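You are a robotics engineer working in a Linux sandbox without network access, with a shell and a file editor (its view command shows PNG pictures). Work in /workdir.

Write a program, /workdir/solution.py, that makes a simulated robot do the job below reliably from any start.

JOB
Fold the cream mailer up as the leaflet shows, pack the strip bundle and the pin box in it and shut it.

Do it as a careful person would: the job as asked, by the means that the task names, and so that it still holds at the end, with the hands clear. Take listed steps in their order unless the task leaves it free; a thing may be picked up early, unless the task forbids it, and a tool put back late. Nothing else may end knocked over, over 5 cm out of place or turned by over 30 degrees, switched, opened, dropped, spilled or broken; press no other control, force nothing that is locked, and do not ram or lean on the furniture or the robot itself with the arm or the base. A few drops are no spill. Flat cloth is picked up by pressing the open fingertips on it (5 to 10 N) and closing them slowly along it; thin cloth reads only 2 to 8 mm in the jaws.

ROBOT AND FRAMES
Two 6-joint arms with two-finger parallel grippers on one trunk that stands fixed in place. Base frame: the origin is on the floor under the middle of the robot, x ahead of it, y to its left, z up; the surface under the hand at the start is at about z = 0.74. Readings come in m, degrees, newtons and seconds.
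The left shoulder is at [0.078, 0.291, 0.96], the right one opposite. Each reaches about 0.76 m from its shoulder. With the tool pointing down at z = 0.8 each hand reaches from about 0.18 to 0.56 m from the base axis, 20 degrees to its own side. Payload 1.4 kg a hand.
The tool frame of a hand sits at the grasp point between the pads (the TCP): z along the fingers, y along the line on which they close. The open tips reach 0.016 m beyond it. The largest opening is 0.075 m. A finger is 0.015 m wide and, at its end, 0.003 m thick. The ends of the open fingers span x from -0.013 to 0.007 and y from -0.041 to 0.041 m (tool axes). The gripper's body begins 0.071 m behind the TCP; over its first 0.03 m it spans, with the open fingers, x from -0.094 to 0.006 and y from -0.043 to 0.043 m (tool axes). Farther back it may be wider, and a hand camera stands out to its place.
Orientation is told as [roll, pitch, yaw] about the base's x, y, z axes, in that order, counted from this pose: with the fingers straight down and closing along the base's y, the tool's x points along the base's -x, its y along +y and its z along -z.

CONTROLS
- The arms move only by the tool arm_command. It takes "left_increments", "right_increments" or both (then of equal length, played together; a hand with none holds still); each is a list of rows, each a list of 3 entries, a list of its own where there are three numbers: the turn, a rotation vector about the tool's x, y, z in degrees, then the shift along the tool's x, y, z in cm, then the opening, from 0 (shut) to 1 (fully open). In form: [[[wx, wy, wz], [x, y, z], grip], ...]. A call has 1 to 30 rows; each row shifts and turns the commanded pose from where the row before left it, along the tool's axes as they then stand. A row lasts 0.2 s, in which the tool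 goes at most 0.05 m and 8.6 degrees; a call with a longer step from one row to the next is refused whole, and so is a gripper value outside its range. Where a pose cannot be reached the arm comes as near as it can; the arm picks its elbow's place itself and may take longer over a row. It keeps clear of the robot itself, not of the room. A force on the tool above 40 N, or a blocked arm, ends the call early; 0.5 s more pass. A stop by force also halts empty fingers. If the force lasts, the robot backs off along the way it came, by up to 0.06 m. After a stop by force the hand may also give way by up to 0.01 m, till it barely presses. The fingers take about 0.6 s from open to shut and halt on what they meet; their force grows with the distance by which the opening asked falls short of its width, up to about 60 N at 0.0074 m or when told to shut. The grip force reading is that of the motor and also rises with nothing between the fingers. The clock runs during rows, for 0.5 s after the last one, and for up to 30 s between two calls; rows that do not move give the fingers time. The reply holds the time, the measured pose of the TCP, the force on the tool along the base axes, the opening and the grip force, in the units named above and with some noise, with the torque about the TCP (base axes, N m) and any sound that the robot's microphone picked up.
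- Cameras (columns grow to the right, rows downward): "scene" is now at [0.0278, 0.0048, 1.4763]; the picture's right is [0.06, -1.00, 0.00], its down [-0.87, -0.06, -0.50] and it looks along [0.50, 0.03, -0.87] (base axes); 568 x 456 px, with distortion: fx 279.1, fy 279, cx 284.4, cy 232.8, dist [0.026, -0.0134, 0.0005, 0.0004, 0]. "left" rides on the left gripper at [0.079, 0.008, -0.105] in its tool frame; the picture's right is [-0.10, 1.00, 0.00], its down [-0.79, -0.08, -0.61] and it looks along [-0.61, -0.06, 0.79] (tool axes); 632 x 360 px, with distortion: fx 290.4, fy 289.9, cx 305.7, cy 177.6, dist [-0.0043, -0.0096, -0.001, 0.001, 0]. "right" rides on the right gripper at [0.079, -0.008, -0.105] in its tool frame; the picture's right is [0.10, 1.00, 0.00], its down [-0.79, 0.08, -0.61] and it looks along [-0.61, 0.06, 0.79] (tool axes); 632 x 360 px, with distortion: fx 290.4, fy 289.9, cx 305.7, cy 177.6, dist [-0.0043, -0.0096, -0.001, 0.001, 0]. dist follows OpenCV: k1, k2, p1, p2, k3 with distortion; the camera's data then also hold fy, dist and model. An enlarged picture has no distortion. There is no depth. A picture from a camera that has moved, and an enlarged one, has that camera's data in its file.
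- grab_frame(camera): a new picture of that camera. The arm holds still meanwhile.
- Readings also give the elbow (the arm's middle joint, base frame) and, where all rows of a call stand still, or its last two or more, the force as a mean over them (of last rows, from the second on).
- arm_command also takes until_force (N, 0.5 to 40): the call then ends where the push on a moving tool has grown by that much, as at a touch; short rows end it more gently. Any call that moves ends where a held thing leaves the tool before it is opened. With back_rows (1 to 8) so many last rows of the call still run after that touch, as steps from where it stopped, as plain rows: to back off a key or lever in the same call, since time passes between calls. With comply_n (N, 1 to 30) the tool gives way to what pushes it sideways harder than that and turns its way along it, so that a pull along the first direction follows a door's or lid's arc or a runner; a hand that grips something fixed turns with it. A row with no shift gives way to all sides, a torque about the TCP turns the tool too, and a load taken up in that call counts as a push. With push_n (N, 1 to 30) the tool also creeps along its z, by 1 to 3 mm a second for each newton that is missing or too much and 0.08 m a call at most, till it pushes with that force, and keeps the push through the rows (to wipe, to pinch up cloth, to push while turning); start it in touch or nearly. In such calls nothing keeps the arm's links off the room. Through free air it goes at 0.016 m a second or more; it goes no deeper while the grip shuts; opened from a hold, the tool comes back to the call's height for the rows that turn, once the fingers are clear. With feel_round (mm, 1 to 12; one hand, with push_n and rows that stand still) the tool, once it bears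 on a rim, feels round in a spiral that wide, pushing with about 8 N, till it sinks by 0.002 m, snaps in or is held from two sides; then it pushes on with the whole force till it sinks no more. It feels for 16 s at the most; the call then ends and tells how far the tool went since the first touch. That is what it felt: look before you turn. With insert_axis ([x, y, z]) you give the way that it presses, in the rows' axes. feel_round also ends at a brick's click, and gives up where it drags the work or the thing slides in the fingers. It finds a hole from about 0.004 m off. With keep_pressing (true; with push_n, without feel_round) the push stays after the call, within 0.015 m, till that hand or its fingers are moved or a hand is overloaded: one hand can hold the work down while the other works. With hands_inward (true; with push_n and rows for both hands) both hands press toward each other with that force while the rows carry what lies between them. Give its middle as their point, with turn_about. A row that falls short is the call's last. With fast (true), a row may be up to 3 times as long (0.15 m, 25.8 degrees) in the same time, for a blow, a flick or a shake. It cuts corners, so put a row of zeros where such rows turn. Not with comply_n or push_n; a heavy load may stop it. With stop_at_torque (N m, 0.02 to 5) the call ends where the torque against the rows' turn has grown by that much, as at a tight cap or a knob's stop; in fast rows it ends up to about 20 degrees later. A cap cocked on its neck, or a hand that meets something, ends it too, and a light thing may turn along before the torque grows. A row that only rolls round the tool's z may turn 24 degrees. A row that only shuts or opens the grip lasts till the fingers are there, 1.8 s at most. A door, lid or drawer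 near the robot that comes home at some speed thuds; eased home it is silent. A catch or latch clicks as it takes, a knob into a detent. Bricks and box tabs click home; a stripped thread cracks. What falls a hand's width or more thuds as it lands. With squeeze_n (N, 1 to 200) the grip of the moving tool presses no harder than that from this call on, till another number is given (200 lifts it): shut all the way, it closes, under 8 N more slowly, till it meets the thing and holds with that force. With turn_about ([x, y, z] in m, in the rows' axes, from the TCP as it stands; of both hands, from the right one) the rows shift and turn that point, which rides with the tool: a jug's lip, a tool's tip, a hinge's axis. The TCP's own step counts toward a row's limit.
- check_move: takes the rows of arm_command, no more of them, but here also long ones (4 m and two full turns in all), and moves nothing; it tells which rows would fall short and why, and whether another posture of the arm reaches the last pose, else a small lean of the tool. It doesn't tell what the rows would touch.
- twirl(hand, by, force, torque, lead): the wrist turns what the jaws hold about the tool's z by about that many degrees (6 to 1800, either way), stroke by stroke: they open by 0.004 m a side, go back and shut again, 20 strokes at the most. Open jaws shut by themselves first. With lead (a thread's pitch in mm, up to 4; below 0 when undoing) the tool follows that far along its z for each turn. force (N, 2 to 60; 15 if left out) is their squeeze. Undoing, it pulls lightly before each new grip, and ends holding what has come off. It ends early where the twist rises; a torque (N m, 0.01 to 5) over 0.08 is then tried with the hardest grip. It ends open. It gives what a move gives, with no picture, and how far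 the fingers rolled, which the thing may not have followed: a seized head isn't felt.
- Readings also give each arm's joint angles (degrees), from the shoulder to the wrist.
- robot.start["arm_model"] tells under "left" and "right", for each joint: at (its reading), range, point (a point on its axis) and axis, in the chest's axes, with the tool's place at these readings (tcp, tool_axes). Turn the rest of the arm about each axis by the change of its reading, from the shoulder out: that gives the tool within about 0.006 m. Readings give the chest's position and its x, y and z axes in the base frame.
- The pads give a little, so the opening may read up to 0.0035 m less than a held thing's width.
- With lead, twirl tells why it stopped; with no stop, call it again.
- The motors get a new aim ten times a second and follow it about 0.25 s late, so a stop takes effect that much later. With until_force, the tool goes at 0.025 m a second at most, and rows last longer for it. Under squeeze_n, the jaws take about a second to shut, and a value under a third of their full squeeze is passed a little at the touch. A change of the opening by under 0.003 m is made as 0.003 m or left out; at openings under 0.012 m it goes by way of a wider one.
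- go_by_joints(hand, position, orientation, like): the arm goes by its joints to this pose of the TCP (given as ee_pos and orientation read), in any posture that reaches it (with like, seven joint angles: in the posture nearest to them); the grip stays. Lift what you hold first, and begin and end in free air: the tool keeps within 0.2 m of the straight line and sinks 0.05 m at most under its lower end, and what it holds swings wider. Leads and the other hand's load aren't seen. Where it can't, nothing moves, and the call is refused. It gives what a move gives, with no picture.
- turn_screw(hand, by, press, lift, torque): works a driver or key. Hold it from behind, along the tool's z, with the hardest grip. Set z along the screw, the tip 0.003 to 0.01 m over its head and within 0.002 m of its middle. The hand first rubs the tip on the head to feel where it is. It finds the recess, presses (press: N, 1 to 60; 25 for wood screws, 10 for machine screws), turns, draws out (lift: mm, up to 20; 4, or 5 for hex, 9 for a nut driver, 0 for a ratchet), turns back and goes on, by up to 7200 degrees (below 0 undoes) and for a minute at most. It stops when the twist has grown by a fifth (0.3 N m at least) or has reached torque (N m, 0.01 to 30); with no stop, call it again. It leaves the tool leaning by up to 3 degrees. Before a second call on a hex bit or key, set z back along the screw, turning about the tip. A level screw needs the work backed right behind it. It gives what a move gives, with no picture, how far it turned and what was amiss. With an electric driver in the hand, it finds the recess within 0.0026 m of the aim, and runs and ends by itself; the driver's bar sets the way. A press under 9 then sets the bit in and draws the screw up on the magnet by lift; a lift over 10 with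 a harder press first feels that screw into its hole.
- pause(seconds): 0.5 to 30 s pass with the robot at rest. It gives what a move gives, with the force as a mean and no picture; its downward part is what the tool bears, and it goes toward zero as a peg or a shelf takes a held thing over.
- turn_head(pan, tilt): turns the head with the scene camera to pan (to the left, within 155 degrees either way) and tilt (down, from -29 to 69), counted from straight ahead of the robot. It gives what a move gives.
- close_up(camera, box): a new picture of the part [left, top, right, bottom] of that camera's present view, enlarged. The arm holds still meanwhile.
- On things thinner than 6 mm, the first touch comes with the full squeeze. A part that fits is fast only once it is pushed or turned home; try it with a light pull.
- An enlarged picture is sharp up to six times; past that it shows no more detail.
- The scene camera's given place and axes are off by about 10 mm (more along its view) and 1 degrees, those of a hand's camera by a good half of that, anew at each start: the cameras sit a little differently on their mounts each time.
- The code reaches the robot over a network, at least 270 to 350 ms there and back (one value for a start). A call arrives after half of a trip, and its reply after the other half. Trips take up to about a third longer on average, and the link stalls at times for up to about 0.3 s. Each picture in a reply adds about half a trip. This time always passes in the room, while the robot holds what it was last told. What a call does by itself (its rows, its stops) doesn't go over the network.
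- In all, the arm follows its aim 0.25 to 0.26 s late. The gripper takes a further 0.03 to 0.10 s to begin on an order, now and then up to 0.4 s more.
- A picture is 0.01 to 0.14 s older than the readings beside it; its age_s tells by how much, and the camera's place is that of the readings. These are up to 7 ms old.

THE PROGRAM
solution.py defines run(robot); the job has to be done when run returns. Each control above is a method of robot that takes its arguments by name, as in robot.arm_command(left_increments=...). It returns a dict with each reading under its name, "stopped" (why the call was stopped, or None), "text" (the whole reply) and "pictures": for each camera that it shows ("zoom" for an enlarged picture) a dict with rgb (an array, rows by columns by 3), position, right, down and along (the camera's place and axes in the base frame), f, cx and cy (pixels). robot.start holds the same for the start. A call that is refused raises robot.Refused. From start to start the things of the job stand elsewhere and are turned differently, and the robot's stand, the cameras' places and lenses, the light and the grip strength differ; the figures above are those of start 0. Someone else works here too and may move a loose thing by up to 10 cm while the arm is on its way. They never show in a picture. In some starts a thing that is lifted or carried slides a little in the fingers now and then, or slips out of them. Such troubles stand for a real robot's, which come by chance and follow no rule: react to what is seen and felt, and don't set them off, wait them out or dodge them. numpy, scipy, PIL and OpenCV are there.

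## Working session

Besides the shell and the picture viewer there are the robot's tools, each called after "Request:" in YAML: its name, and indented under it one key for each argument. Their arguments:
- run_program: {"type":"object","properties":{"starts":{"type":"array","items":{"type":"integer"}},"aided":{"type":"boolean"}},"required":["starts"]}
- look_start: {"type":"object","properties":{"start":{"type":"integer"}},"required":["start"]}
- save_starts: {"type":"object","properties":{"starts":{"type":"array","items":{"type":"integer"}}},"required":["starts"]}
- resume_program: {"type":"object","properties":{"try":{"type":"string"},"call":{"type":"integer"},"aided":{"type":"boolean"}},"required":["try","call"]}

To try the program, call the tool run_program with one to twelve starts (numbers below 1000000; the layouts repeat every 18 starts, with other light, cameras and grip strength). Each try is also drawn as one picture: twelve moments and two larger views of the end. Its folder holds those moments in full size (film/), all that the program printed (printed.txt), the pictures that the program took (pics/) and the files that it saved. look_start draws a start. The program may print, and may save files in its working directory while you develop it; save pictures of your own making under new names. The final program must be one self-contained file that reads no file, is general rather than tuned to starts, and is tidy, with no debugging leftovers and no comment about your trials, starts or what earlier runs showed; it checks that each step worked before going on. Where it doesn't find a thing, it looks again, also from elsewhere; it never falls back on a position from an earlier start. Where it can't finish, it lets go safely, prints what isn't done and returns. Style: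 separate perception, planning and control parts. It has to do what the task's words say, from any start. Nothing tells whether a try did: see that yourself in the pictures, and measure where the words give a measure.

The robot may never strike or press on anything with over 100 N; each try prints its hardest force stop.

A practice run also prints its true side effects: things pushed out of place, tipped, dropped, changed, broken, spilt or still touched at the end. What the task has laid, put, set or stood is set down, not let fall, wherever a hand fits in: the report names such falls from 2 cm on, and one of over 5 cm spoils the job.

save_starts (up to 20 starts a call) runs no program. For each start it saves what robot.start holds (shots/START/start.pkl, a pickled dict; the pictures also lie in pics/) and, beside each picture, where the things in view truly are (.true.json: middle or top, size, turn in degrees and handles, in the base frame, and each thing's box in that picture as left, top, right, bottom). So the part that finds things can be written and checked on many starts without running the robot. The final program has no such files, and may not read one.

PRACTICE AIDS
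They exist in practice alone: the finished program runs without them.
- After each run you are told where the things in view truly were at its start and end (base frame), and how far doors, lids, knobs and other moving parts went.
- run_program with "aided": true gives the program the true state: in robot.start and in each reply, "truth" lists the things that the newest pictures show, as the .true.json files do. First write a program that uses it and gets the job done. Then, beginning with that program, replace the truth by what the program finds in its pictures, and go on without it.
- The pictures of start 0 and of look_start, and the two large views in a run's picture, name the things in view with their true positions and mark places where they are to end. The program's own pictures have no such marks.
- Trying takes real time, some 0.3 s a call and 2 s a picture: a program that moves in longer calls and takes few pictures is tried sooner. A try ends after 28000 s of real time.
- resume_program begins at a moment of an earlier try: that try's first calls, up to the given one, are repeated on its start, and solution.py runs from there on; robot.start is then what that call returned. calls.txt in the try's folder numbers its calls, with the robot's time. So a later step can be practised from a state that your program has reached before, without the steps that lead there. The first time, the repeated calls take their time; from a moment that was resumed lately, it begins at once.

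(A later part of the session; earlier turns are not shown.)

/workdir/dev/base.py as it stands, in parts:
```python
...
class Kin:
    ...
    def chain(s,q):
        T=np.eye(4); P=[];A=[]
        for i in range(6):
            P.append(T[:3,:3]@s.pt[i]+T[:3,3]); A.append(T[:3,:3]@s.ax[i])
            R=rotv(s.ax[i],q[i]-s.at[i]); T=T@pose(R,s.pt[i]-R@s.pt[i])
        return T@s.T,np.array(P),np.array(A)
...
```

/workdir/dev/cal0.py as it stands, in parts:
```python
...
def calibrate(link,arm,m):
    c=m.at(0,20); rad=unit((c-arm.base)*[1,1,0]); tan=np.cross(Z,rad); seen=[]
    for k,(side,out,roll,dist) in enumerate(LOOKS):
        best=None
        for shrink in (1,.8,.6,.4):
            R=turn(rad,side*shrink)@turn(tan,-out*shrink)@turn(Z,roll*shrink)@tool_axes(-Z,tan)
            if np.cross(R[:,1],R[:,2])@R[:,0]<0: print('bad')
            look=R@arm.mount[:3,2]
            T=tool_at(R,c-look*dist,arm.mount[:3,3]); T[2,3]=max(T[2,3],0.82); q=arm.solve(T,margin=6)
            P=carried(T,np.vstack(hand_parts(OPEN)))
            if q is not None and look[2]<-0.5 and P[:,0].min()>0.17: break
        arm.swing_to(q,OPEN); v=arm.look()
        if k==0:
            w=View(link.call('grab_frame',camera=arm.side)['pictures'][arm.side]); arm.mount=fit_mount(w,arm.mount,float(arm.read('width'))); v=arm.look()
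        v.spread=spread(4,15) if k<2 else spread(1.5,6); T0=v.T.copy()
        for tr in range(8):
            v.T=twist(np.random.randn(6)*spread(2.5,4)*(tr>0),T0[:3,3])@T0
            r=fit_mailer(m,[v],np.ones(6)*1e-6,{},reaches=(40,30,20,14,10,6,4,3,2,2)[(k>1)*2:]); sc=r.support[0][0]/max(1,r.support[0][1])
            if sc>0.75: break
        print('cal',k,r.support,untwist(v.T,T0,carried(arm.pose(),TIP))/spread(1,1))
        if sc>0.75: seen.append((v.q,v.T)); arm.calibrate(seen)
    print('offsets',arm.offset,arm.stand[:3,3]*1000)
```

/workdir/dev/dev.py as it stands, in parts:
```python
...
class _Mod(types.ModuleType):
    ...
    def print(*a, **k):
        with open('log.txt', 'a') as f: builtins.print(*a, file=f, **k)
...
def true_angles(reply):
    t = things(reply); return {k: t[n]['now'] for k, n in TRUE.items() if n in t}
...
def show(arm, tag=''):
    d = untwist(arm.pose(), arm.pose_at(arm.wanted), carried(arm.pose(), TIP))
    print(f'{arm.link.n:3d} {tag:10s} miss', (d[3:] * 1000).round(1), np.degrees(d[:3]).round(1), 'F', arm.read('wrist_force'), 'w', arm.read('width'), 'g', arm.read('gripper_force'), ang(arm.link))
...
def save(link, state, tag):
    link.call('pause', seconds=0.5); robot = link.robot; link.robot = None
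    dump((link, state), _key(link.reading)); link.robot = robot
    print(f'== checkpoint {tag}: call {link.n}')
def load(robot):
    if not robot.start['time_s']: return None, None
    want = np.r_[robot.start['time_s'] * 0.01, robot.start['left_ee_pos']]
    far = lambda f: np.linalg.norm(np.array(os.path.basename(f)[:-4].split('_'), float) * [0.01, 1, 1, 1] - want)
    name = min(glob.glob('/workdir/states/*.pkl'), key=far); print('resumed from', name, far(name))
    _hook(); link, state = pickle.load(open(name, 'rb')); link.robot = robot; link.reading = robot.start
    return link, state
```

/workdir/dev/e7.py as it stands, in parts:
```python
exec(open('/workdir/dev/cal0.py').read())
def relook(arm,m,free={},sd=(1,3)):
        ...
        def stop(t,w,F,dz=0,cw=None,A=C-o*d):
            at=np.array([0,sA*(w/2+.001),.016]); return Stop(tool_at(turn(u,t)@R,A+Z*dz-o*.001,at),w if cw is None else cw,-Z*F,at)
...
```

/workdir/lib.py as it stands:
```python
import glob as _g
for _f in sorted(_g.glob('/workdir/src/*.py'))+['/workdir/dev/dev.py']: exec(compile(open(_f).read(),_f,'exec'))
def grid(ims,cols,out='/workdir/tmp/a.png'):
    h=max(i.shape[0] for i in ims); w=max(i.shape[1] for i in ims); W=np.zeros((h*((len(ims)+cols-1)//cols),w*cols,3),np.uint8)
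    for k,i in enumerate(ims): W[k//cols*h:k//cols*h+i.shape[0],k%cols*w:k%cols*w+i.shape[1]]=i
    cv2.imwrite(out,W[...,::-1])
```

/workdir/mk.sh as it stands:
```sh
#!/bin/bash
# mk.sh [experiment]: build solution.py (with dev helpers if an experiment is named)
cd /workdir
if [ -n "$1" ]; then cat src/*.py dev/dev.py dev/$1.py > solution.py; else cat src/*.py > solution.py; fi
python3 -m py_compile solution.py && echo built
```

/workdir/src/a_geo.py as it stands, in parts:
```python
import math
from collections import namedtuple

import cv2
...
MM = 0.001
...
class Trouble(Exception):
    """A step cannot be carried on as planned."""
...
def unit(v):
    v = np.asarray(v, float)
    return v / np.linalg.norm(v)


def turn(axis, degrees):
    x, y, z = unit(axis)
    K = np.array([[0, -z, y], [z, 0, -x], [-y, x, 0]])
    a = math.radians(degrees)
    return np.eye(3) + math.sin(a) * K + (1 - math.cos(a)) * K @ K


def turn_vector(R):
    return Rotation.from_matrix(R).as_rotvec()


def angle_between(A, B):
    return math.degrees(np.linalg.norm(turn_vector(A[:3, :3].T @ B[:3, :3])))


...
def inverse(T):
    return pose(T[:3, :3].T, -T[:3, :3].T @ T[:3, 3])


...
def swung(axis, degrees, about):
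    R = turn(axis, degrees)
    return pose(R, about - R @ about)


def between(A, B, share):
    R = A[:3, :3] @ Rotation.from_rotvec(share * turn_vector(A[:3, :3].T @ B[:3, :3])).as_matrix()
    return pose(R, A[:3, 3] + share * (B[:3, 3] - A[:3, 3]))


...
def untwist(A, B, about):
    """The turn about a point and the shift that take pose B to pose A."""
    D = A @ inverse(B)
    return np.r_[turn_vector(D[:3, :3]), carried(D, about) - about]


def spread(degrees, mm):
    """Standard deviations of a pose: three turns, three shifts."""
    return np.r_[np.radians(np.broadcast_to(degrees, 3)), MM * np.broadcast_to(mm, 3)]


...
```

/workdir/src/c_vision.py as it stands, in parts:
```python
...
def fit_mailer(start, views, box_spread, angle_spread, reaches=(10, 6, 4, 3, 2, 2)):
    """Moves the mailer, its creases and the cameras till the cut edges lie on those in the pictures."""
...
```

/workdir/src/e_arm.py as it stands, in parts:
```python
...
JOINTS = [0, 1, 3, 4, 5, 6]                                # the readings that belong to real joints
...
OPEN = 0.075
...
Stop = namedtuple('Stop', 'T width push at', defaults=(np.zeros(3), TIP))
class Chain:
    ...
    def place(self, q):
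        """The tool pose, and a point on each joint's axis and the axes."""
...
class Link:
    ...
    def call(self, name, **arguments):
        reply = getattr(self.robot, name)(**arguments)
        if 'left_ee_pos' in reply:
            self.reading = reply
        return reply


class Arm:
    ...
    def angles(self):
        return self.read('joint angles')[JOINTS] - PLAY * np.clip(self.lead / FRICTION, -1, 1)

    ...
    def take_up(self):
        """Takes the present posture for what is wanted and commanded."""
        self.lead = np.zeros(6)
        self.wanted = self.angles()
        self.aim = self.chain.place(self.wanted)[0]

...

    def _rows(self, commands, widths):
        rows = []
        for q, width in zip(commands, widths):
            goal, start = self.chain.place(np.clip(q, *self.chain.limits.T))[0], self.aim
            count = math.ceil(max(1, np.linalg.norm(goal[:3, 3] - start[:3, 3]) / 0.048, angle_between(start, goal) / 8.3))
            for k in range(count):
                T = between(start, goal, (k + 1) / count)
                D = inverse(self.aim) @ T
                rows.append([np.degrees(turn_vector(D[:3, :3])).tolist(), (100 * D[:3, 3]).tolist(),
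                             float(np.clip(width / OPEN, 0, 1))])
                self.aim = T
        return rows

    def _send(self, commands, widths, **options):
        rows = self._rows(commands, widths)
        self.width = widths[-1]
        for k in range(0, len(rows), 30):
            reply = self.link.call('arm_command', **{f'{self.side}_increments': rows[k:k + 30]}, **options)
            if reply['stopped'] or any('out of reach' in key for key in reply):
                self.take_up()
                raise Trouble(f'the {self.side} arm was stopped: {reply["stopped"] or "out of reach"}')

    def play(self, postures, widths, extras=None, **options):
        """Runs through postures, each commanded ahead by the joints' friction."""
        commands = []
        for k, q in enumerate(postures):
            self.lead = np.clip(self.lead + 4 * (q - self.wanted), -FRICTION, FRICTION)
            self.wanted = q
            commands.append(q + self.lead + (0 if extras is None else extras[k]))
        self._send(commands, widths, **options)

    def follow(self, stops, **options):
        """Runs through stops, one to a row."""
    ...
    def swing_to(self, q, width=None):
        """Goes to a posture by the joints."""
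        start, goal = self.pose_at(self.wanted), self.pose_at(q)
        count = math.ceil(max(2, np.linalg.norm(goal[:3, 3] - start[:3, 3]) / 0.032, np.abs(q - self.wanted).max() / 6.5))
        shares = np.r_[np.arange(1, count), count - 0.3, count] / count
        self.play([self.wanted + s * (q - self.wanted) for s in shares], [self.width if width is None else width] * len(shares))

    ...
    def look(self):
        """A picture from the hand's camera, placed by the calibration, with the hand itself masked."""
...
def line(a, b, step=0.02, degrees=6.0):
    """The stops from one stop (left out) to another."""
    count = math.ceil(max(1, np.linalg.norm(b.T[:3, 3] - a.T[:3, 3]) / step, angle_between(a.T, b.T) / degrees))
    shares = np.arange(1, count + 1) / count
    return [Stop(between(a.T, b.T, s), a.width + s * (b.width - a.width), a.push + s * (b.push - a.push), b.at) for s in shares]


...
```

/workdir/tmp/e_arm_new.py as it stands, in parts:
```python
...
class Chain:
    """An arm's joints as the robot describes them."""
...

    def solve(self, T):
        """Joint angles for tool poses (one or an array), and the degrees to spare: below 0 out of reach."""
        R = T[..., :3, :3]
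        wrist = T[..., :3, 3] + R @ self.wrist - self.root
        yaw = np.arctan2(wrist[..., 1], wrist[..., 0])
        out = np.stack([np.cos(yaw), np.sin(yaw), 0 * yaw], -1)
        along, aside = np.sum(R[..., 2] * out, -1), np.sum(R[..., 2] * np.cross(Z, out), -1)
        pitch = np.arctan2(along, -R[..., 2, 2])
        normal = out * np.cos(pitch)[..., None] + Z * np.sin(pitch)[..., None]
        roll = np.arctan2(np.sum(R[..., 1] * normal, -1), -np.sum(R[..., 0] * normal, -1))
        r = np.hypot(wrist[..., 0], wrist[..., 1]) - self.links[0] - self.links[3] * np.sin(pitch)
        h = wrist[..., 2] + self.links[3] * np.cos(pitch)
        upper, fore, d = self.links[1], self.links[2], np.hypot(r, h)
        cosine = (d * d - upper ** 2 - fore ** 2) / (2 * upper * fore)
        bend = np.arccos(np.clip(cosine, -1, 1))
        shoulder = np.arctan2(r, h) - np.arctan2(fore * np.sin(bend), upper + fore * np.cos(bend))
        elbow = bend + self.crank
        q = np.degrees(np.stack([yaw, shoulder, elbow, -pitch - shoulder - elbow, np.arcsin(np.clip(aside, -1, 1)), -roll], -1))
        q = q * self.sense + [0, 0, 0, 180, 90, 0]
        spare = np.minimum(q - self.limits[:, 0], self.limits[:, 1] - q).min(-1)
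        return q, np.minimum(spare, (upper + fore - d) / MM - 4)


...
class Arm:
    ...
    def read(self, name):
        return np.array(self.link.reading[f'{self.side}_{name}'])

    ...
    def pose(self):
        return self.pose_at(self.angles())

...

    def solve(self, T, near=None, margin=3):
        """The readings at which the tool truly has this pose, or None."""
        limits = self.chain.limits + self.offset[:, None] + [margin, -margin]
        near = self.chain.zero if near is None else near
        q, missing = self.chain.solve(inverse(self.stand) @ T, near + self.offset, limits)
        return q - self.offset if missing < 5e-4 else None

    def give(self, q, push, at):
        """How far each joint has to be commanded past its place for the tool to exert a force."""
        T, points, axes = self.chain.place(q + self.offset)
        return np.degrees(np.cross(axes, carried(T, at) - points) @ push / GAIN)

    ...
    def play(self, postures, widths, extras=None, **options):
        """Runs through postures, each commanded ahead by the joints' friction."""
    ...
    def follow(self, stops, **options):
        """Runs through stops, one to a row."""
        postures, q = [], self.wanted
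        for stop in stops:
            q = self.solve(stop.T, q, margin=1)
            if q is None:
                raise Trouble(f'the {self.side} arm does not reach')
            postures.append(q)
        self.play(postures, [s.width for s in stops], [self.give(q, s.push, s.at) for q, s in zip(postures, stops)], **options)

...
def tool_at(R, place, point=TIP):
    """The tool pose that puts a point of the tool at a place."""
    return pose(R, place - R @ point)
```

```bash
cd /workdir && cat dev/e4.py dev/e5.py dev/e6.py; for r in 017 018 019; do echo == $r; cat runs/${r}_start12/log.txt | cut -c1-170 | awk 'NR<=26'; done
```

```text
def run(robot):
    b=Bot(robot); rng=np.random.default_rng(1)
    m=truth(b)['cream mailer']; c=np.array(m['centre'])
    K={h:Kin(robot.start['arm_model'][h],np.array(robot.start['chest position'])) for h in b.cmd}
    base={'left':np.array([0.06,0.3,0]),'right':np.array([0.06,-0.3,0])}
    park={'left':pose(zx([0,0,-1],[-.5,-1,0]),[0.2,0.55,0.98]),'right':pose(zx([0,0,-1],[-1,0,0]),[0.3,-0.4,0.98])}
    b.play({h:b.via(h,[park[h]]) for h in b.cmd})
    out=[]
    r=zoom(b,c,90); out.append(('scene',b.last,r['pictures']['zoom']))
    for h in ('left','right'):
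        n=0
        while n<14:
            p=c+[rng.uniform(-.12,.08),rng.uniform(-.12,.1),rng.uniform(.05,.13)]
            rad=unit(np.r_[(p-base[h])[:2],0]); tan=np.cross([0,0,1],rad)
            R=rotv(rad,rng.uniform(-45,45))@rotv(tan,-rng.uniform(0,30))@zx([0,0,-1],rotv([0,0,1],rng.uniform(-90,90))@-rad)
            T=pose(R,p); q,e=K[h].ik(T)
            cam=T[:3,3]+R@[0.079,0,-0.105]; look=R@[-0.61,0,0.79]
            if e>1e-3 or q[2]<20 or look[2]>-0.6 or cam[2]<0.85: continue
            if np.linalg.norm((cam+look*(0.74-cam[2])/look[2]-c)[:2])>0.1: continue
            n+=1
            b.go(h,T); r=b.call('grab_frame',camera=h); out.append((h,b.last,r['pictures'][h]))
        b.go(h,shifted(b.cmd[h],[0,0,0.08]),park[h])
    pickle.dump((robot.start,out),open('cal.pkl','wb'))
def run(robot):
    b=Bot(robot); rng=np.random.default_rng(2)
    m=truth(b)['cream mailer']; c=np.array(m['centre'])
    h='left'; log=[]; pics=[]
    K=Kin(robot.start['arm_model'][h],np.array(robot.start['chest position']))
    rad=unit(np.r_[(c-[0.06,0.3,0])[:2],0]); tan=np.cross([0,0,1],rad)
    def rec(tag): log.append((tag,b.cmd[h].copy(),{k:v for k,v in b.last.items() if k.startswith(h)}))
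    Rn=zx([0,0,-1],-rad)
    b.go(h,tool_at(Rn,c-rad*0.03+[0,0,0.05]))
    for g in (1,0.7,0.4,0.15,0):
        b.play({h:[b.cmd[h]]*4},{h:g}); r=b.call('grab_frame',camera=h); pics.append((b.last,r['pictures'][h]))
        if g in (1,0):
            r=b.call('close_up',camera=h,box=[170,90,450,250]); pics.append((b.last,r['pictures']['zoom']))
    for k in range(14):
        R=rotv(rad,rng.uniform(-35,35))@rotv(tan,-rng.uniform(0,30))@zx([0,0,-1],rotv([0,0,1],rng.uniform(-80,80))@-rad)
        b.go(h,tool_at(R,c+[rng.uniform(-.1,.05),rng.uniform(-.1,.1),rng.uniform(0.06,0.15)])); rec('free')
        b.play({h:[b.cmd[h]]*3}); rec('still')
    b.go(h,tool_at(Rn,c+[0,0,0.05]))
    for d in ([0,0,1],rad,tan):
        for s in [1]*6+[-1]*12+[1]*6:
            b.play({h:[shifted(b.cmd[h],np.array(d)*s*0.002)]}); rec('step')
    b.go(h,tool_at(Rn,c+[0,0,0.03]))
    for i in range(30):
        r=b.play({h:[shifted(b.cmd[h],[0,0,-0.003])]}); rec('press'); b.show(h)
        if r['stopped'] or b.last['left_wrist_force'][2]>22: break
    for d in (rad,tan):
        for s in [1]*3+[-1]*6+[1]*3:
            b.play({h:[shifted(b.cmd[h],np.array(d)*s*0.005)]}); rec('shear')
    b.go(h,shifted(b.cmd[h],[0,0,0.1]))
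    pickle.dump((robot.start,log,pics),open('log.pkl','wb'))
def run(robot):
    link=Link(robot); arm=Arm(link,'left'); rng=np.random.default_rng(3)
    m=Mailer(true_pose(robot.start)); c=m.at(0,30)
    rad=unit((c-arm.base)*[1,1,0]); tan=np.cross(Z,rad)
    mount=fit_mount(View(robot.start['pictures']['left']),arm.mount,0.075); print(untwist(mount,arm.mount,TIP)*1000)
    arm.mount=mount; out=[]; n=0
    while n<22:
        R=turn(rad,rng.uniform(-50,50))@turn(tan,-rng.uniform(-5,40))@turn(Z,rng.uniform(-100,100))@tool_axes(-Z,tan)
        look=R@arm.mount[:3,2]
        T=tool_at(R,c+np.r_[rng.uniform(-.05,.05,2),0]-look*rng.uniform(.2,.28),arm.mount[:3,3]); q=arm.solve(T,margin=6)
        P=carried(T,np.vstack(hand_parts(OPEN)))
        if q is None or look[2]>-0.55 or P[:,2].min()<0.79 or P[:,0].min()<0.2 or P[:,0].max()>m.T[0,3]+0.2: continue
        n+=1
        arm.swing_to(q); show(arm,'went'); e0=arm.angles()-q; lead=arm.lead.copy(); k=link.n
        
        v=arm.look(); out.append((v,arm.lead.copy(),e0,lead))
    dump((robot.start,arm.chain,arm.mount,out),'cal.pkl')
== 017
resumed from /workdir/states/28.0_0.3314_0.2324_0.8277.pkl 9.999999999998899e-05
--- squeeze 8 press 14 rate 0
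   look [(74, 74)] [-0.06  0.03  0.3  -1.43 -1.15 -0.52] {}
 18 press      miss [-1.3 -0.2  0.3] [-0.3  0.2  0.1] F [-1.   3.7 15.6] w 0.0696 g 0.0  | [0.396, 0.21, 0.741] 9.0 t0
 19 pinch      miss [-0.2 -3.3  0.5] [-0.7  0.1 -0. ] F [ 1.1 -0.8 12.3] w 0.0598 g 6.4  | [0.397, 0.209, 0.742] 9.0 t0
 20 turn 5     miss [-0.2 -3.2  0.4] [-0.2 -0.  -0. ] F [ 2.5 -4.2 11.7] w 0.0598 g 5.9 front=5 | [0.397, 0.209, 0.741] 9.0 t0
4.7
4.7 0.0598 5.4
4.7 0.0598 5.5
4.7 0.0598 4.9
4.7 0.0598 5.6
4.7 0.0598 4.7
 26 away       miss [-2.8 -4.5  0.2] [-1.2  1.2  0. ] F [-0.2 -1.1 -2. ] w 0.0745 g 0.0  | [0.396, 0.209, 0.742] 9.0 t0
--- squeeze 15 press 22 rate 0
   look [(72, 72)] [-0.02 -0.01 -0.    0.52 -0.77  0.07] {}
 29 press      miss [-0.9 -0.8 -1.5] [-0.9  0.4  0.4] F [ 1.8  1.6 23.6] w 0.0683 g 0.2  | [0.396, 0.209, 0.741] 9.0 t0
 30 pinch      miss [-0.1 -2.3 -0.6] [-0.9  0.1  0.3] F [ 1.6 -2.  21. ] w 0.0633 g 9.6  | [0.397, 0.207, 0.741] 9.0 t0
 31 turn 5     miss [-0.5 -2.  -1. ] [-0.1 -0.4  0.3] F [ 1.  -2.8 19. ] w 0.063 g 13.4 front=5 | [0.397, 0.207, 0.741] 9.0 t0
5.2
5.2 0.063 14.2
5.2 0.063 13.9
5.2 0.063 13.6
5.2 0.0626 13.3
5.3 0.0626 13.6
 37 away       miss [-2.2 -3.2  0.5] [-0.9  0.7 -0.1] F [ 0.  -0.5 -3.1] w 0.0749 g 0.1  | [0.396, 0.208, 0.742] 9.0 t0
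--- squeeze 8 press 14 rate 7
== 018
resumed from /workdir/states/28.0_0.3314_0.2324_0.8277.pkl 9.999999999998899e-05
--- squeeze 8 press 14
   look [(74, 74)] [-0.09  0.05  0.31 -1.52 -1.16 -0.7 ] {'front': -0.2}
 18 press      miss [-1.4 -0.6  0.5] [-0.   0.2  0.3] F [-1.1  3.5 15.6] w 0.0707 g 0.0  | [0.396, 0.21, 0.741] 9.0 t0
 19 pinch      miss [ 0.1 -3.5  1. ] [-0.9  0.2  0.1] F [ 1.5 -2.3 13. ] w 0.0605 g 8.0  | [0.397, 0.208, 0.742] 9.0 t0
 20 turn 1     miss [ 0.3 -3.5  0.9] [-0.8 -0.4  0.2] F [ 3.2 -4.8 12.4] w 0.0605 g 7.6 front=4 | [0.397, 0.208, 0.741] 9.0 t0
 21 turn 5     miss [-0.2 -3.   0.6] [-0.4 -0.3  0.1] F [ 1.1 -2.6 11. ] w 0.0605 g 6.6 front=8 | [0.397, 0.208, 0.741] 9.0 t0
 22 turn 9     miss [-0.1 -3.1  0.3] [-0.2 -0.1  0.1] F [ 4.8 -3.5 13.7] w 0.0605 g 6.2 front=12 | [0.397, 0.208, 0.741] 9.0 t0
 23 turn 13    miss [-0.6  1.7 -1.4] [-0.3 -0.  -0.1] F [ 1.8 -2.2 12.7] w 0.049 g 0.0  | [0.397, 0.207, 0.742] 9.0 t0
 25 away       miss [-2.3 -2.9  1.2] [-0.9  0.5 -0.2] F [-0.1 -1.3 -1.4] w 0.0749 g 0.0  | [0.397, 0.207, 0.742] 9.0 t0
--- squeeze 16 press 22
   look [(77, 77)] [ 0.01 -0.01 -0.02  0.71 -2.43  0.16] {'front': 0.1}
 28 press      miss [-1.3 -1.1 -1.6] [-0.9  0.4  0.3] F [-0.7  3.1 23.7] w 0.0703 g 0.0  | [0.397, 0.207, 0.742] 9.0 t0
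 29 pinch      miss [-0.3 -2.3 -0.9] [-0.9 -0.1  0.1] F [ 1.5 -0.9 21.2] w 0.0637 g 13.6  | [0.397, 0.206, 0.741] 9.0 t0
 30 turn 1     miss [-0.4 -1.9 -0.8] [-0.3 -0.3  0.1] F [ 4.  -3.3 18.5] w 0.0633 g 13.3 front=4 | [0.397, 0.206, 0.741] 9.0 t0
 31 turn 5     miss [-0.4 -1.1 -1.1] [-0.1 -0.3  0.1] F [ 4.  -2.5 18.4] w 0.0633 g 12.2 front=8 | [0.397, 0.206, 0.741] 9.0 t0
 32 turn 9     miss [-0.7 -0.4 -1.5] [ 0.5 -0.3  0.1] F [ 1.7 -3.5 18.3] w 0.063 g 13.9 front=12 | [0.397, 0.206, 0.741] 9.0 t0
 33 turn 13    miss [-0.8 -0.2 -1.9] [ 0.4 -0.3  0.1] F [ 2.1 -2.6 21.2] w 0.063 g 13.1 front=17 | [0.397, 0.206, 0.741] 9.0 t0
 34 turn 17    miss [-0.2 -3.2 -2.3] [-0.6 -0.6 -0.1] F [-0.7 -3.5 15.9] w 0.0556 g 14.5 front=20 | [0.397, 0.206, 0.741] 9.0 t0
 35 turn 21    miss [-0.5 -3.2 -2.6] [ 0.2 -0.5 -0.1] F [ 2.  -4.1 17.1] w 0.0556 g 13.8 front=24 | [0.397, 0.206, 0.741] 9.0 t0
 36 turn 25    miss [-0.2 -3.1 -2.8] [-0.  -0.5 -0.4] F [ 2.6 -3.  16.6] w 0.0553 g 15.3 front=28 | [0.397, 0.206, 0.741] 9.0 t0
 37 turn 29    miss [-0.7 -2.8 -3.4] [ 0.3 -0.4 -0.2] F [ 1.7 -5.  17.4] w 0.0553 g 14.3 front=32 | [0.397, 0.206, 0.741] 9.0 t0
 38 turn 33    miss [-0.7 -2.3 -3.7] [ 0.5 -0.6 -0.1] F [ 3.  -4.6 17.1] w 0.0553 g 14.5 front=36 | [0.397, 0.206, 0.741] 9.0 t0
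 39 turn 37    miss [-0.3 -2.  -5.2] [ 0.8 -0.4 -0.2] F [ 1.7 -3.8 19.6] w 0.0549 g 13.1 front=39 | [0.397, 0.206, 0.741] 9.0 t0
 41 away       miss [-2.1 -2.8  2.8] [-1.7  0.2 -0.2] F [ 0.5 -0.9 -3.8] w 0.0749 g 0.0 front=15 | [0.396, 0.209, 0.742] 9.0 t0
--- squeeze 16 press 22
== 019
resumed from /workdir/states/108.4_0.3594_0.1797_0.8086.pkl 0.00028284271247460747
   look [(69, 77)] [-0.07  0.05 -0.08 -2.22  3.52 -0.91] {'front': 32.5}
 79 press      miss [-1.   1.  -2.1] [0.2 0.3 0.2] F [ 1.8 -1.2 21.4] w 0.0689 g 0.0 front=32 | [0.394, 0.213, 0.741] 9.0 t0
 80 close      miss [-1.   1.8 -1.3] [ 0.1 -0.2  0. ] F [-2.3  0.8 18.4] w 0.0592 g 0.1 front=32 | [0.395, 0.212, 0.741] 9.0 t0
 81 close      miss [-0.5  0.4 -1.2] [ 0.1 -0.3 -0.2] F [ 3.3 -3.5 14.9] w 0.049 g 2.5 front=43 | [0.395, 0.211, 0.741] 9.0 t0
 82 close      miss [-0.4  1.  -1.1] [ 0.3 -0.3 -0.1] F [ 2.5 -3.4 16.8] w 0.0374 g 2.9 front=58 | [0.395, 0.211, 0.741] 9.0 t0
 83 close      miss [-0.2  0.5 -1. ] [ 0.4 -0.6 -0.1] F [ 5.  -2.  17.8] w 0.028 g 3.6 front=68 | [0.395, 0.211, 0.741] 9.0 t0
 84 close      miss [-0.7  0.8 -1.2] [ 0.2 -0.5 -0.4] F [-0.3 -2.4 17. ] w 0.0178 g 2.2 front=78 | [0.395, 0.211, 0.741] 9.0 t0
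 85 close      miss [-0.3  1.6 -1.1] [ 0.8 -0.5 -0.3] F [ 2.  -2.1 16.5] w 0.0063 g 7.8 front=89 | [0.395, 0.211, 0.741] 9.0 t0
 86 close      miss [ 0.3 -1.4 -1. ] [-0.  -0.7 -0.1] F [ 1.3 -3.2 16.9] w 0.0024 g 16.9 front=92 | [0.395, 0.212, 0.741] 9.0 t0
 87 turn 13    miss [ 0.3  0.2 -1.5] [ 0.5 -0.7 -0. ] F [ 4.5 -3.7 15.3] w 0.0024 g 16.5 front=101 | [0.395, 0.212, 0.741] 9.0 t0
 88 turn 23    miss [-0.3  1.  -2.4] [ 1.3 -0.6  0. ] F [ 4.2 -4.7 16. ] w 0.0028 g 17.4 front=109 | [0.395, 0.212, 0.741] 9.0 t0
 89 turn 30    miss [-0.8  1.8 -4.3] [ 2.8 -0.1  0.1] F [-0.7 -6.  23.3] w 0.0028 g 18.0 front=114 | [0.395, 0.212, 0.741] 9.0 t0
 90 back       miss [-0.1 -2.  -1.5] [-0.3  0.2  0.3] F [ 0.8  0.3 21.3] w 0.05 g 0.1 front=60 | [0.395, 0.212, 0.742] 9.0 t0
 91 close      miss [ 0.3 -1.1 -1.3] [ 0.1 -0.6  0. ] F [ 1.3 -3.1 18.9] w 0.0406 g 0.0 front=60 | [0.395, 0.212, 0.742] 9.0 t0
 92 close      miss [ 0.8 -1.7 -0.8] [ 0.1 -0.9  0. ] F [ 1.9 -3.3 17.3] w 0.0311 g 0.0 front=62 | [0.395, 0.212, 0.742] 9.0 t0
 93 close      miss [ 0.6 -0.7 -1.1] [ 0.5 -0.8 -0.1] F [ 2.9 -4.4 18.1] w 0.0189 g 0.0 front=74 | [0.395, 0.212, 0.741] 9.0 t0
 94 close      miss [ 0.3 -2.  -1.4] [ 0.2 -0.6 -0.1] F [ 0.4 -3.7 16.3] w 0.0105 g 0.1 front=83 | [0.395, 0.212, 0.741] 9.0 t0
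 95 close      miss [ 0.7 -2.  -1.4] [-0.2 -0.6 -0.1] F [ 1.9 -3.2 16.2] w 0.0024 g 16.7 front=93 | [0.395, 0.211, 0.741] 9.0 t0
 96 turn 13    miss [ 0.7 -0.6 -1.4] [ 0.5 -0.6 -0. ] F [ 4.  -3.8 16.9] w 0.0024 g 16.9 front=102 | [0.395, 0.211, 0.741] 9.0 t0
 97 turn 20    miss [ 0. -0. -2.] [ 0.9 -0.7  0.1] F [ 1.8 -3.7 14.2] w 0.0024 g 17.2 front=108 | [0.395, 0.212, 0.741] 9.0 t0
 98 back       miss [ 0.  -2.5 -1.5] [-0.5  0.   0.4] F [-3.4  1.7 19.7] w 0.0493 g 0.0 front=60 | [0.395, 0.212, 0.742] 9.0 t0
 99 close      miss [ 0.2 -1.5 -1.5] [-0.  -0.2  0.1] F [-1.2 -2.3 17.4] w 0.0399 g 0.1 front=60 | [0.395, 0.212, 0.742] 9.0 t0
100 close      miss [ 1.3 -0.4 -0.9] [ 0.3 -0.6 -0.1] F [ 2.1 -3.2 17.6] w 0.0276 g 0.2 front=65 | [0.396, 0.211, 0.742] 9.0 t0
101 close      miss [ 0.7 -0.3 -1.4] [ 0.2 -0.6 -0.1] F [ 0.8 -2.  15.9] w 0.0154 g 0.1 front=78 | [0.396, 0.211, 0.742] 9.0 t0
102 close      miss [-0.   0.3 -1.7] [ 0.3 -0.6 -0.1] F [-0.9 -2.2 16. ] w 0.0021 g 50.8 front=93 | [0.396, 0.211, 0.741] 9.0 t0
```

```bash
cd /workdir && cp tmp/e_arm_new.py src/e_arm.py && python3 - <<'E'
s=open('/workdir/src/e_arm.py').read()
s=s.replace('''    def solve(self, T):
        """Joint angles for tool poses (one or an array), and the degrees to spare: below 0 out of reach."""''','''    def solve(self, T, offset):
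        """Readings for tool poses (one or an array), and the degrees to spare: below 0 out of reach."""''')
s=s.replace("q = q * self.sense + [0, 0, 0, 180, 90, 0]","q = q * self.sense + [0, 0, 0, 180, 90, 0] - offset")
old=s[s.index('    def solve(self, T, near=None, margin=3):'):s.index('    def give(')]
s=s.replace(old,'''    def solve(self, T):
        """The readings at which the tool truly has these poses, and the degrees to spare."""
        return self.chain.solve(inverse(self.stand) @ T, self.offset)

''')
old=s[s.index('        postures, q = [], self.wanted\n'):s.index('        self.play(postures, [s.width')]
s=s.replace(old,'''        postures, spare = self.solve(np.array([stop.T for stop in stops]))
        if spare.min() < 0:
            raise Trouble(f'the {self.side} arm does not reach')
''')
open('/workdir/src/e_arm.py','w').write(s)
E
cat > tmp/ikmap.py <<'E'
exec(open('/workdir/lib.py').read())
s0=pickle.load(open('/workdir/shots/12/start.pkl','rb'))
CH=Chain(s0['arm_model']['left'],np.array(s0['chest position']))
def P(x,y,z=0): return np.array([x,y,z],float)*MM
RS=np.arange(.20,.561,.03); YS=np.arange(-180,180,10)
def fmap(Ts):
    Ts=np.array(Ts); B=np.array([[pose(turn(Z,y),[.06+r,.3,.7415]) for y in YS] for r in RS])
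    return CH.solve(B[:,:,None]@Ts,0)[1].min(-1)
def showmap(name,*maps):
    print(name); print('     '+''.join('%-3d'%(y//10) if y%30==0 else '' for y in YS))
    for i,r in enumerate(RS):
        print('%.2f '%r+'  |  '.join(''.join('#' if v>12 else '+' if v>5 else '-' if v>0 else '.' for v in M[i]) for M in maps))
def axes(along,xdir):
    z=unit(along); x=unit(xdir-z*(xdir@z)); return np.c_[x,np.cross(z,x),z]
E
cat > tmp/m1.py <<'E'
exec(open('/workdir/tmp/ikmap.py').read())
def fpinch(x,sx,t1): return [tool_at(turn(X,-t)@axes(-Z,sx*X),P(x,-52,2)+turn(X,-t)@P(0,-31)) for t in np.linspace(0,t1,4)]
def ffork(x,sx,beta,a0=50,a1=140):
    return [swung(-X,a,P(0,-56.5))@tool_at(turn(Z,beta)@axes(Y,sx*X),P(x,-80)) for a in np.linspace(a0,a1,5)]
def bpinch(x,sx,t1): return [tool_at(turn(X,t)@axes(-Z,sx*X),P(x,52,2)+turn(X,t)@P(0,31)) for t in np.linspace(0,t1,4)]
def bfork(s,beta,camout,x0,h0,a0=40,a1=140):
    al=-s*X*np.sin(np.radians(beta))-Y*np.cos(np.radians(beta))
    return [swung(X,a,P(0,56.5))@tool_at(axes(al,s*X*(1 if camout else -1)),P(s*x0,56.5+h0)) for a in np.linspace(a0,a1,6)]
showmap('front pinch x=-35 45deg cam -x | cam +x',fmap(fpinch(-35,-1,45)),fmap(fpinch(35,1,45)))
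showmap('front fork beta 0 | -20',fmap(ffork(-35,-1,0)),fmap(ffork(-35,-1,-20)))
showmap('back pinch left cam out | left cam in | right cam out | right cam in',fmap(bpinch(-106,-1,50)),fmap(bpinch(-106,1,50)),fmap(bpinch(106,1,50)),fmap(bpinch(106,-1,50)))
showmap('back fork left cam out | left cam in | right cam out | right cam in',fmap(bfork(-1,55,1,118,40)),fmap(bfork(-1,28,0,125,32)),fmap(bfork(1,55,1,118,40)),fmap(bfork(1,28,0,125,32)))
E
python3 tmp/m1.py
```

```text
front pinch x=-35 45deg cam -x | cam +x
     -18-15-12-9 -6 -3 0  3  6  9  12 15 
0.20 ........--+++#########++--..........  |  ######+++--..................--++###
0.23 .......-+++#############+++----.....  |  ########+++-............----+++#####
0.26 .......-##################++++-.....  |  ###########-............-++++#######
0.29 .......-#####################+-.....  |  ###########-............-+##########
0.32 .......-+++++################+-.....  |  ######+++++-............-+##########
0.35 .......-----++###############+-.....  |  #####++-----............-+##########
0.38 .............-+##############+-.....  |  ####+-..................-+##########
0.41 ..............-+#############+-.....  |  ###+-...................-+##########
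0.44 ................+########+++++-.....  |  ##+.....................-+++++######
0.47 .................####+..............  |  ##...............................+##
0.50 ..................#-................  |  #..................................-
0.53 ....................................  |  ....................................
0.56 ....................................  |  ....................................
front fork beta 0 | -20
     -18-15-12-9 -6 -3 0  3  6  9  12 15 
0.20 ............-+########+-............  |  ...............-+++--...............
0.23 ............-##########+-...........  |  ..............-++##++-..............
0.26 ............+#########+--...........  |  ..............-+#####+-.............
0.29 ............++#######+-.............  |  ..............+######++-............
0.32 .............-+#####+-..............  |  .............-+#######+-............
0.35 ..............-+####+...............  |  .............+########-.............
0.38 ...............-+##+................  |  .............-#######+..............
0.41 ................-##-................  |  ..............+######-..............
0.44 .................++.................  |  ...............######...............
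0.47 ....................................  |  ...............+####................
0.50 ....................................  |  ................###+................
0.53 ....................................  |  .................##.................
0.56 ....................................  |  .................--.................
back pinch left cam out | left cam in | right cam out | right cam in
     -18-15-12-9 -6 -3 0  3  6  9  12 15 
0.20 ........-.......-++++-------........  |  #########+-.............-+##########  |  ++-.......-................-------++  |  ........-+###################+-.....
0.23 ........+--....-+####+++++++........  |  ##########+-............++##########  |  ##+-....--+................+++++++##  |  .......-+####################++.....
0.26 ........+++---++###########+........  |  ###########+-..........-+#+++++++###  |  ###++---+++................+########  |  ......-+##############+++++++#+-....
0.29 ........+##++++##########+++........  |  ############+-.........+#++--..--+##  |  ####++++##+................+++######  |  .....-+##############+--..--++#+....
0.32 .......-+###############+---........  |  ############++-........++--.......+#  |  ##########+-...............---+#####  |  ....-++#############+.......--++....
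0.35 .......-+##############+-...........  |  ##+++#########-........+-..........-  |  ##########+-..................-+####  |  ....-#########+++##-..........-+....
0.38 .......-+#############+-............  |  .......+#####+-........-............  |  ##########+-...................-+###  |  ....-+#####+...................-....
0.41 .......-+############+-.............  |  .........####+......................  |  ##########+-....................-+##  |  .....+####..........................
0.44 .........-###########-..............  |  ..........+##+......................  |  #########-.......................-##  |  .....+##+...........................
0.47 ............+#######+...............  |  ...........+#+......................  |  ######+...........................+#  |  .....+#+............................
0.50 ..............######-...............  |  ............++......................  |  #####.............................-#  |  .....++.............................
0.53 ...............-###+................  |  .............+......................  |  ###-...............................+  |  .....+..............................
0.56 .................+#.................  |  ....................................  |  #+..................................  |  ....................................
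back fork left cam out | left cam in | right cam out | right cam in
     -18-15-12-9 -6 -3 0  3  6  9  12 15 
0.20 ....................................  |  .............+--......-###+-........  |  ....................................  |  ...--+.....................-+##-....
0.23 ....................................  |  .............-........-+#+-.........  |  ....................................  |  .....-......................-+#+....
0.26 ....................................  |  .......................-#+..........  |  ....................................  |  .............................+#-....
0.29 ....................................  |  ........................+-..........  |  ....................................  |  .............................-+.....
0.32 ....................................  |  ........................-...........  |  ....................................  |  ..............................-.....
0.35 ....................................  |  ........................-...........  |  ....................................  |  ..............................-.....
0.38 ....................................  |  ....................................  |  ....................................  |  ....................................
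0.41 ....................................  |  ....................................  |  ....................................  |  ....................................
0.44 ..................-+................  |  ....................................  |  -..................................+  |  ....................................
0.47 ..................+#................  |  ....................................  |  +..................................#  |  ....................................
0.50 .................-##................  |  ....................................  |  #-.................................#  |  ....................................
0.53 ...............+-+##-...............  |  ....................................  |  #+-+..............................-#  |  ....................................
0.56 ................+###+...............  |  ....................................  |  ##+...............................+#  |  ....................................
```

```bash
cd /workdir && python3 - <<'E'
s=open('/workdir/src/e_arm.py').read()
old=s[s.index('    def _send(self'):s.index('    def play(self')]
new='''    def _send(self, commands, widths, **options):
        self.width = widths[-1]
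        while len(commands):
            rows, sources = self._rows(commands, widths)
            reply = self.link.call('arm_command', **{f'{self.side}_increments': rows}, **options)
            stopped, done = reply['stopped'] or '', sources[-1]
            if 'left the tool' in stopped:
                self.aim = self.chain.place(self.read('joint angles')[JOINTS])[0]
                row = re.search(r'row (\\d+)', stopped)
                done = sources[int(row.group(1)) - 1] - 1 if row else done - 1
            elif stopped or any('out of reach' in key for key in reply):
                self.take_up()
                raise Trouble(f'the {self.side} arm was stopped: {stopped or "out of reach"}')
            commands, widths = commands[done + 1:], widths[done + 1:]

'''
s=s.replace(old,new)
old=s[s.index('    def _rows(self'):s.index('    def _send(self')]
new='''    def _rows(self, commands, widths):
        """As many of the commands as fit in one call, as rows, and the command that each row serves."""
        rows, sources = [], []
        for i, (q, width) in enumerate(zip(commands, widths)):
            goal, start = self.chain.place(np.clip(q, *self.chain.limits.T))[0], self.aim
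            count = math.ceil(max(1, np.linalg.norm(goal[:3, 3] - start[:3, 3]) / 0.048, angle_between(start, goal) / 8.3))
            if len(rows) + count > 30:
                break
            for k in range(count):
                T = between(start, goal, (k + 1) / count)
                D = inverse(self.aim) @ T
                rows.append([np.degrees(turn_vector(D[:3, :3])).tolist(), (100 * D[:3, 3]).tolist(),
                             float(np.clip(width / OPEN, 0, 1))])
                sources.append(i)
                self.aim = T
        return rows, sources

'''
s=s.replace(old,new)
open('/workdir/src/e_arm.py','w').write(s)
s=open('/workdir/src/a_geo.py').read()
s=s.replace('import math\n','import math\nimport re\n',1)
open('/workdir/src/a_geo.py','w').write(s)
s=open('/workdir/dev/cal0.py').read()
s=s.replace("q=arm.solve(T,margin=6)","q,sp=arm.solve(T)").replace("if q is not None and","if sp>6 and")
open('/workdir/dev/cal0.py','w').write(s)
s=open('/workdir/dev/dev.py').read()
s=s.replace("link.robot = robot; link.reading = robot.start\n    return link, state","""link.robot = robot; link.reading = robot.start
    for a in state:
        if isinstance(a, Arm): a.chain = Chain(pickle.load(open('/workdir/shots/12/start.pkl', 'rb'))['arm_model'][a.side], np.array([0, 0, .96])) if not hasattr(a.chain, 'links') else a.chain
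    return link, state""")
s+='''
def P(x,y,z=0): return np.array([x,y,z],float)*MM
def axes(along,xdir):
    z=unit(along); x=unit(xdir-z*(xdir@z)); return np.c_[x,np.cross(z,x),z]
def relook(arm,m,free={},sd=(1,3),tag=''):
    v=arm.look(); r=fit_mailer(m,[v],spread((.2,.2,sd[0]),(sd[1],sd[1],1)),free); print('   look',r.support,untwist(r.T,m.T,m.T[:3,3])/spread(1,1),{k:round(r.angles[k],1) for k in free}); return r
def world(m,stops): return [Stop(m.T@s.T,s.width,m.T[:3,:3]@s.push,s.at) for s in stops]
'''
open('/workdir/dev/dev.py','w').write(s)
E
cat > dev/e8.py <<'E'
def run(robot):
    import time
    link,S=load(robot)
    arm,m,scene=S
    def fork(a,w,out=0,F=0):
        T=swung(-X,a,P(0,-56.5))@tool_at(turn(Z,-15)@axes(Y,-X),P(-35,-80-out))
        return Stop(T,w,-Z*F)
    rest=77
    for top,hold in ((130,1),(130,30),(130,90),(140,30)):
        m.angles['front']=rest
        arm.swing_to(arm.solve(m.T@fork(rest,.03,70).T)[0],.03); m=relook(arm,m,{'front':2}); rest=m.angles['front']
        arm.follow(world(m,line(fork(rest,.03,70),fork(rest,.03),.012)),squeeze_n=200); show(arm,'in')
        arm.follow(world(m,[fork(rest,w) for w in (.02,.01,0,0,0)])); show(arm,'grip')
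        last=rest
        for a in (100,115,top):
            arm.follow(world(m,[fork(b,0,0,5) for b in np.linspace(last,a,5)[1:]])); show(arm,f'turn {a}'); last=a
        for k in range(3):
            a+=top-true_angles(link.truth)['front']; arm.follow(world(m,[fork(a,0,0,5)]*2)); show(arm,f'turn {a:.0f}')
        for k in range(math.ceil(hold/30)): link.call('pause',seconds=min(hold,30)); show(arm,'held')
        arm.follow(world(m,[fork(b,0,0,3) for b in np.linspace(a,90,8)[1:]]+[fork(85,w) for w in (.01,.02,.03,.03)]+line(fork(85,.03),fork(85,.03,70)))); show(arm,f'away {top} {hold}')
        rest=true_angles(link.truth)['front']; print('REST',top,hold,rest)
    save(link,(arm,m,scene),'front1')
E
./mk.sh e8
```

```text
built
```

Request:
resume_program:
  try: "019_start12"
  call: 150
  aided: true

```text
start 12: the program ran to its end; ended at 453 s after 51 calls; force stops 0; side effects: none; picture: runs/022_start12/film.png
truly, at the start (base frame, m): cream mailer middle [0.396, 0.21, 0.741], turned 9.0 degrees; strip bundle middle [0.318, -0.092, 0.756], turned 101.0 degrees; cream mailer inside top [0.396, 0.214, 0.743], turned 9.0 degrees; pin box middle [0.406, -0.074, 0.756], turned 94.0 degrees; cream mailer left back ear middle [0.27, 0.276, 0.741], turned to 0.0 degrees (shut 90.0, open 0.0); cream mailer left outer wall middle [0.275, 0.191, 0.741], turned to -0.0 degrees (shut 90.0, open 0.0); cream mailer back wall middle [0.383, 0.295, 0.741], turned to -0.0 degrees (shut 90.0, open 0.0); cream mailer left wall top middle [0.242, 0.186, 0.741], turned to 0.0 degrees (shut 90.0, open 0.0); cream mailer left lid wing middle [0.267, 0.363, 0.741], turned to 0.0 degrees (shut 90.0, open 0.0); cream mailer left inner wall middle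 [0.21, 0.181, 0.741], turned to 0.0 degrees (shut 90.0, open 0.0); cream mailer lid middle [0.37, 0.378, 0.741], turned to -0.0 degrees (shut 90.0, open 0.0); cream mailer left front ear middle [0.296, 0.108, 0.741], turned to -0.0 degrees (shut 90.0, open 0.0); cream mailer front wall middle [0.41, 0.125, 0.741], turned to 0.0 degrees (shut 90.0, open 0.0); cream mailer right back ear middle [0.496, 0.311, 0.741], turned to 0.0 degrees (shut 90.0, open 0.0); cream mailer tuck flap middle [0.357, 0.458, 0.741], turned to -0.0 degrees (shut 90.0, open 0.0); cream mailer right lid wing middle [0.472, 0.395, 0.741], turned to 0.0 degrees (shut 90.0, open 0.0)
truly, at the end (base frame, m): cream mailer middle [0.39, 0.23, 0.742], turned 9.0 degrees; strip bundle middle [0.318, -0.092, 0.756], turned 101.0 degrees; cream mailer inside top [0.389, 0.234, 0.743], turned 9.0 degrees; pin box middle [0.406, -0.074, 0.756], turned 94.0 degrees; cream mailer front wall middle [0.399, 0.171, 0.771], turned to 83.3 degrees (shut 90.0, open 0.0); cream mailer left front ear middle [0.286, 0.153, 0.769], turned to -1.0 degrees (shut 90.0, open 0.0); cream mailer left outer wall middle [0.268, 0.211, 0.742], turned to 0.0 degrees (shut 90.0, open 0.0); cream mailer left wall top middle [0.236, 0.206, 0.742], turned to 0.0 degrees (shut 90.0, open 0.0); cream mailer right front ear middle [0.513, 0.188, 0.769], turned to -1.0 degrees (shut 90.0, open 0.0); cream mailer back wall middle [0.377, 0.315, 0.742], turned to -0.0 degrees (shut 90.0, open 0.0); cream mailer left inner wall middle [0.204, 0.201, 0.742], turned to -0.0 degrees (shut 90.0, open 0.0); cream mailer left back ear middle [0.263, 0.296, 0.742], turned to 0.3 degrees (shut 90.0, open 0.0); cream mailer right outer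 wall middle [0.511, 0.249, 0.742], turned to 0.2 degrees (shut 90.0, open 0.0); cream mailer right wall top middle [0.544, 0.254, 0.742], turned to 0.0 degrees (shut 90.0, open 0.0); cream mailer right back ear middle [0.49, 0.331, 0.742], turned to 0.2 degrees (shut 90.0, open 0.0); cream mailer right inner wall middle [0.576, 0.259, 0.742], turned to -0.0 degrees (shut 90.0, open 0.0)
truly, parts that move: cream mailer left back ear turns from 90 (shut) to 0 (open) degrees: 0 at the start, 0 to 0.4 on the way, 0.3 at the end; cream mailer left outer wall turns from 90 (shut) to 0 (open) degrees: -0 at the start, -0 to 0.4 on the way, 0 at the end; cream mailer back wall turns from 90 (shut) to 0 (open) degrees: -0 at the start, -0 to -0 on the way, -0 at the end; cream mailer left wall top turns from 90 (shut) to 0 (open) degrees: 0 at the start, -0.1 to 0 on the way, 0 at the end; cream mailer left lid wing turns from 90 (shut) to 0 (open) degrees: 0 at the start, 0 to 0 on the way, 0 at the end; cream mailer left inner wall turns from 90 (shut) to 0 (open) degrees: 0 at the start, -0.1 to 0 on the way, -0 at the end; cream mailer lid turns from 90 (shut) to 0 (open) degrees: -0 at the start, -0 to -0 on the way, -0 at the end; cream mailer left front ear turns from 90 (shut) to 0 (open) degrees: -0 at the start, -8.2 to -0 on the way, -1 at the end
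```

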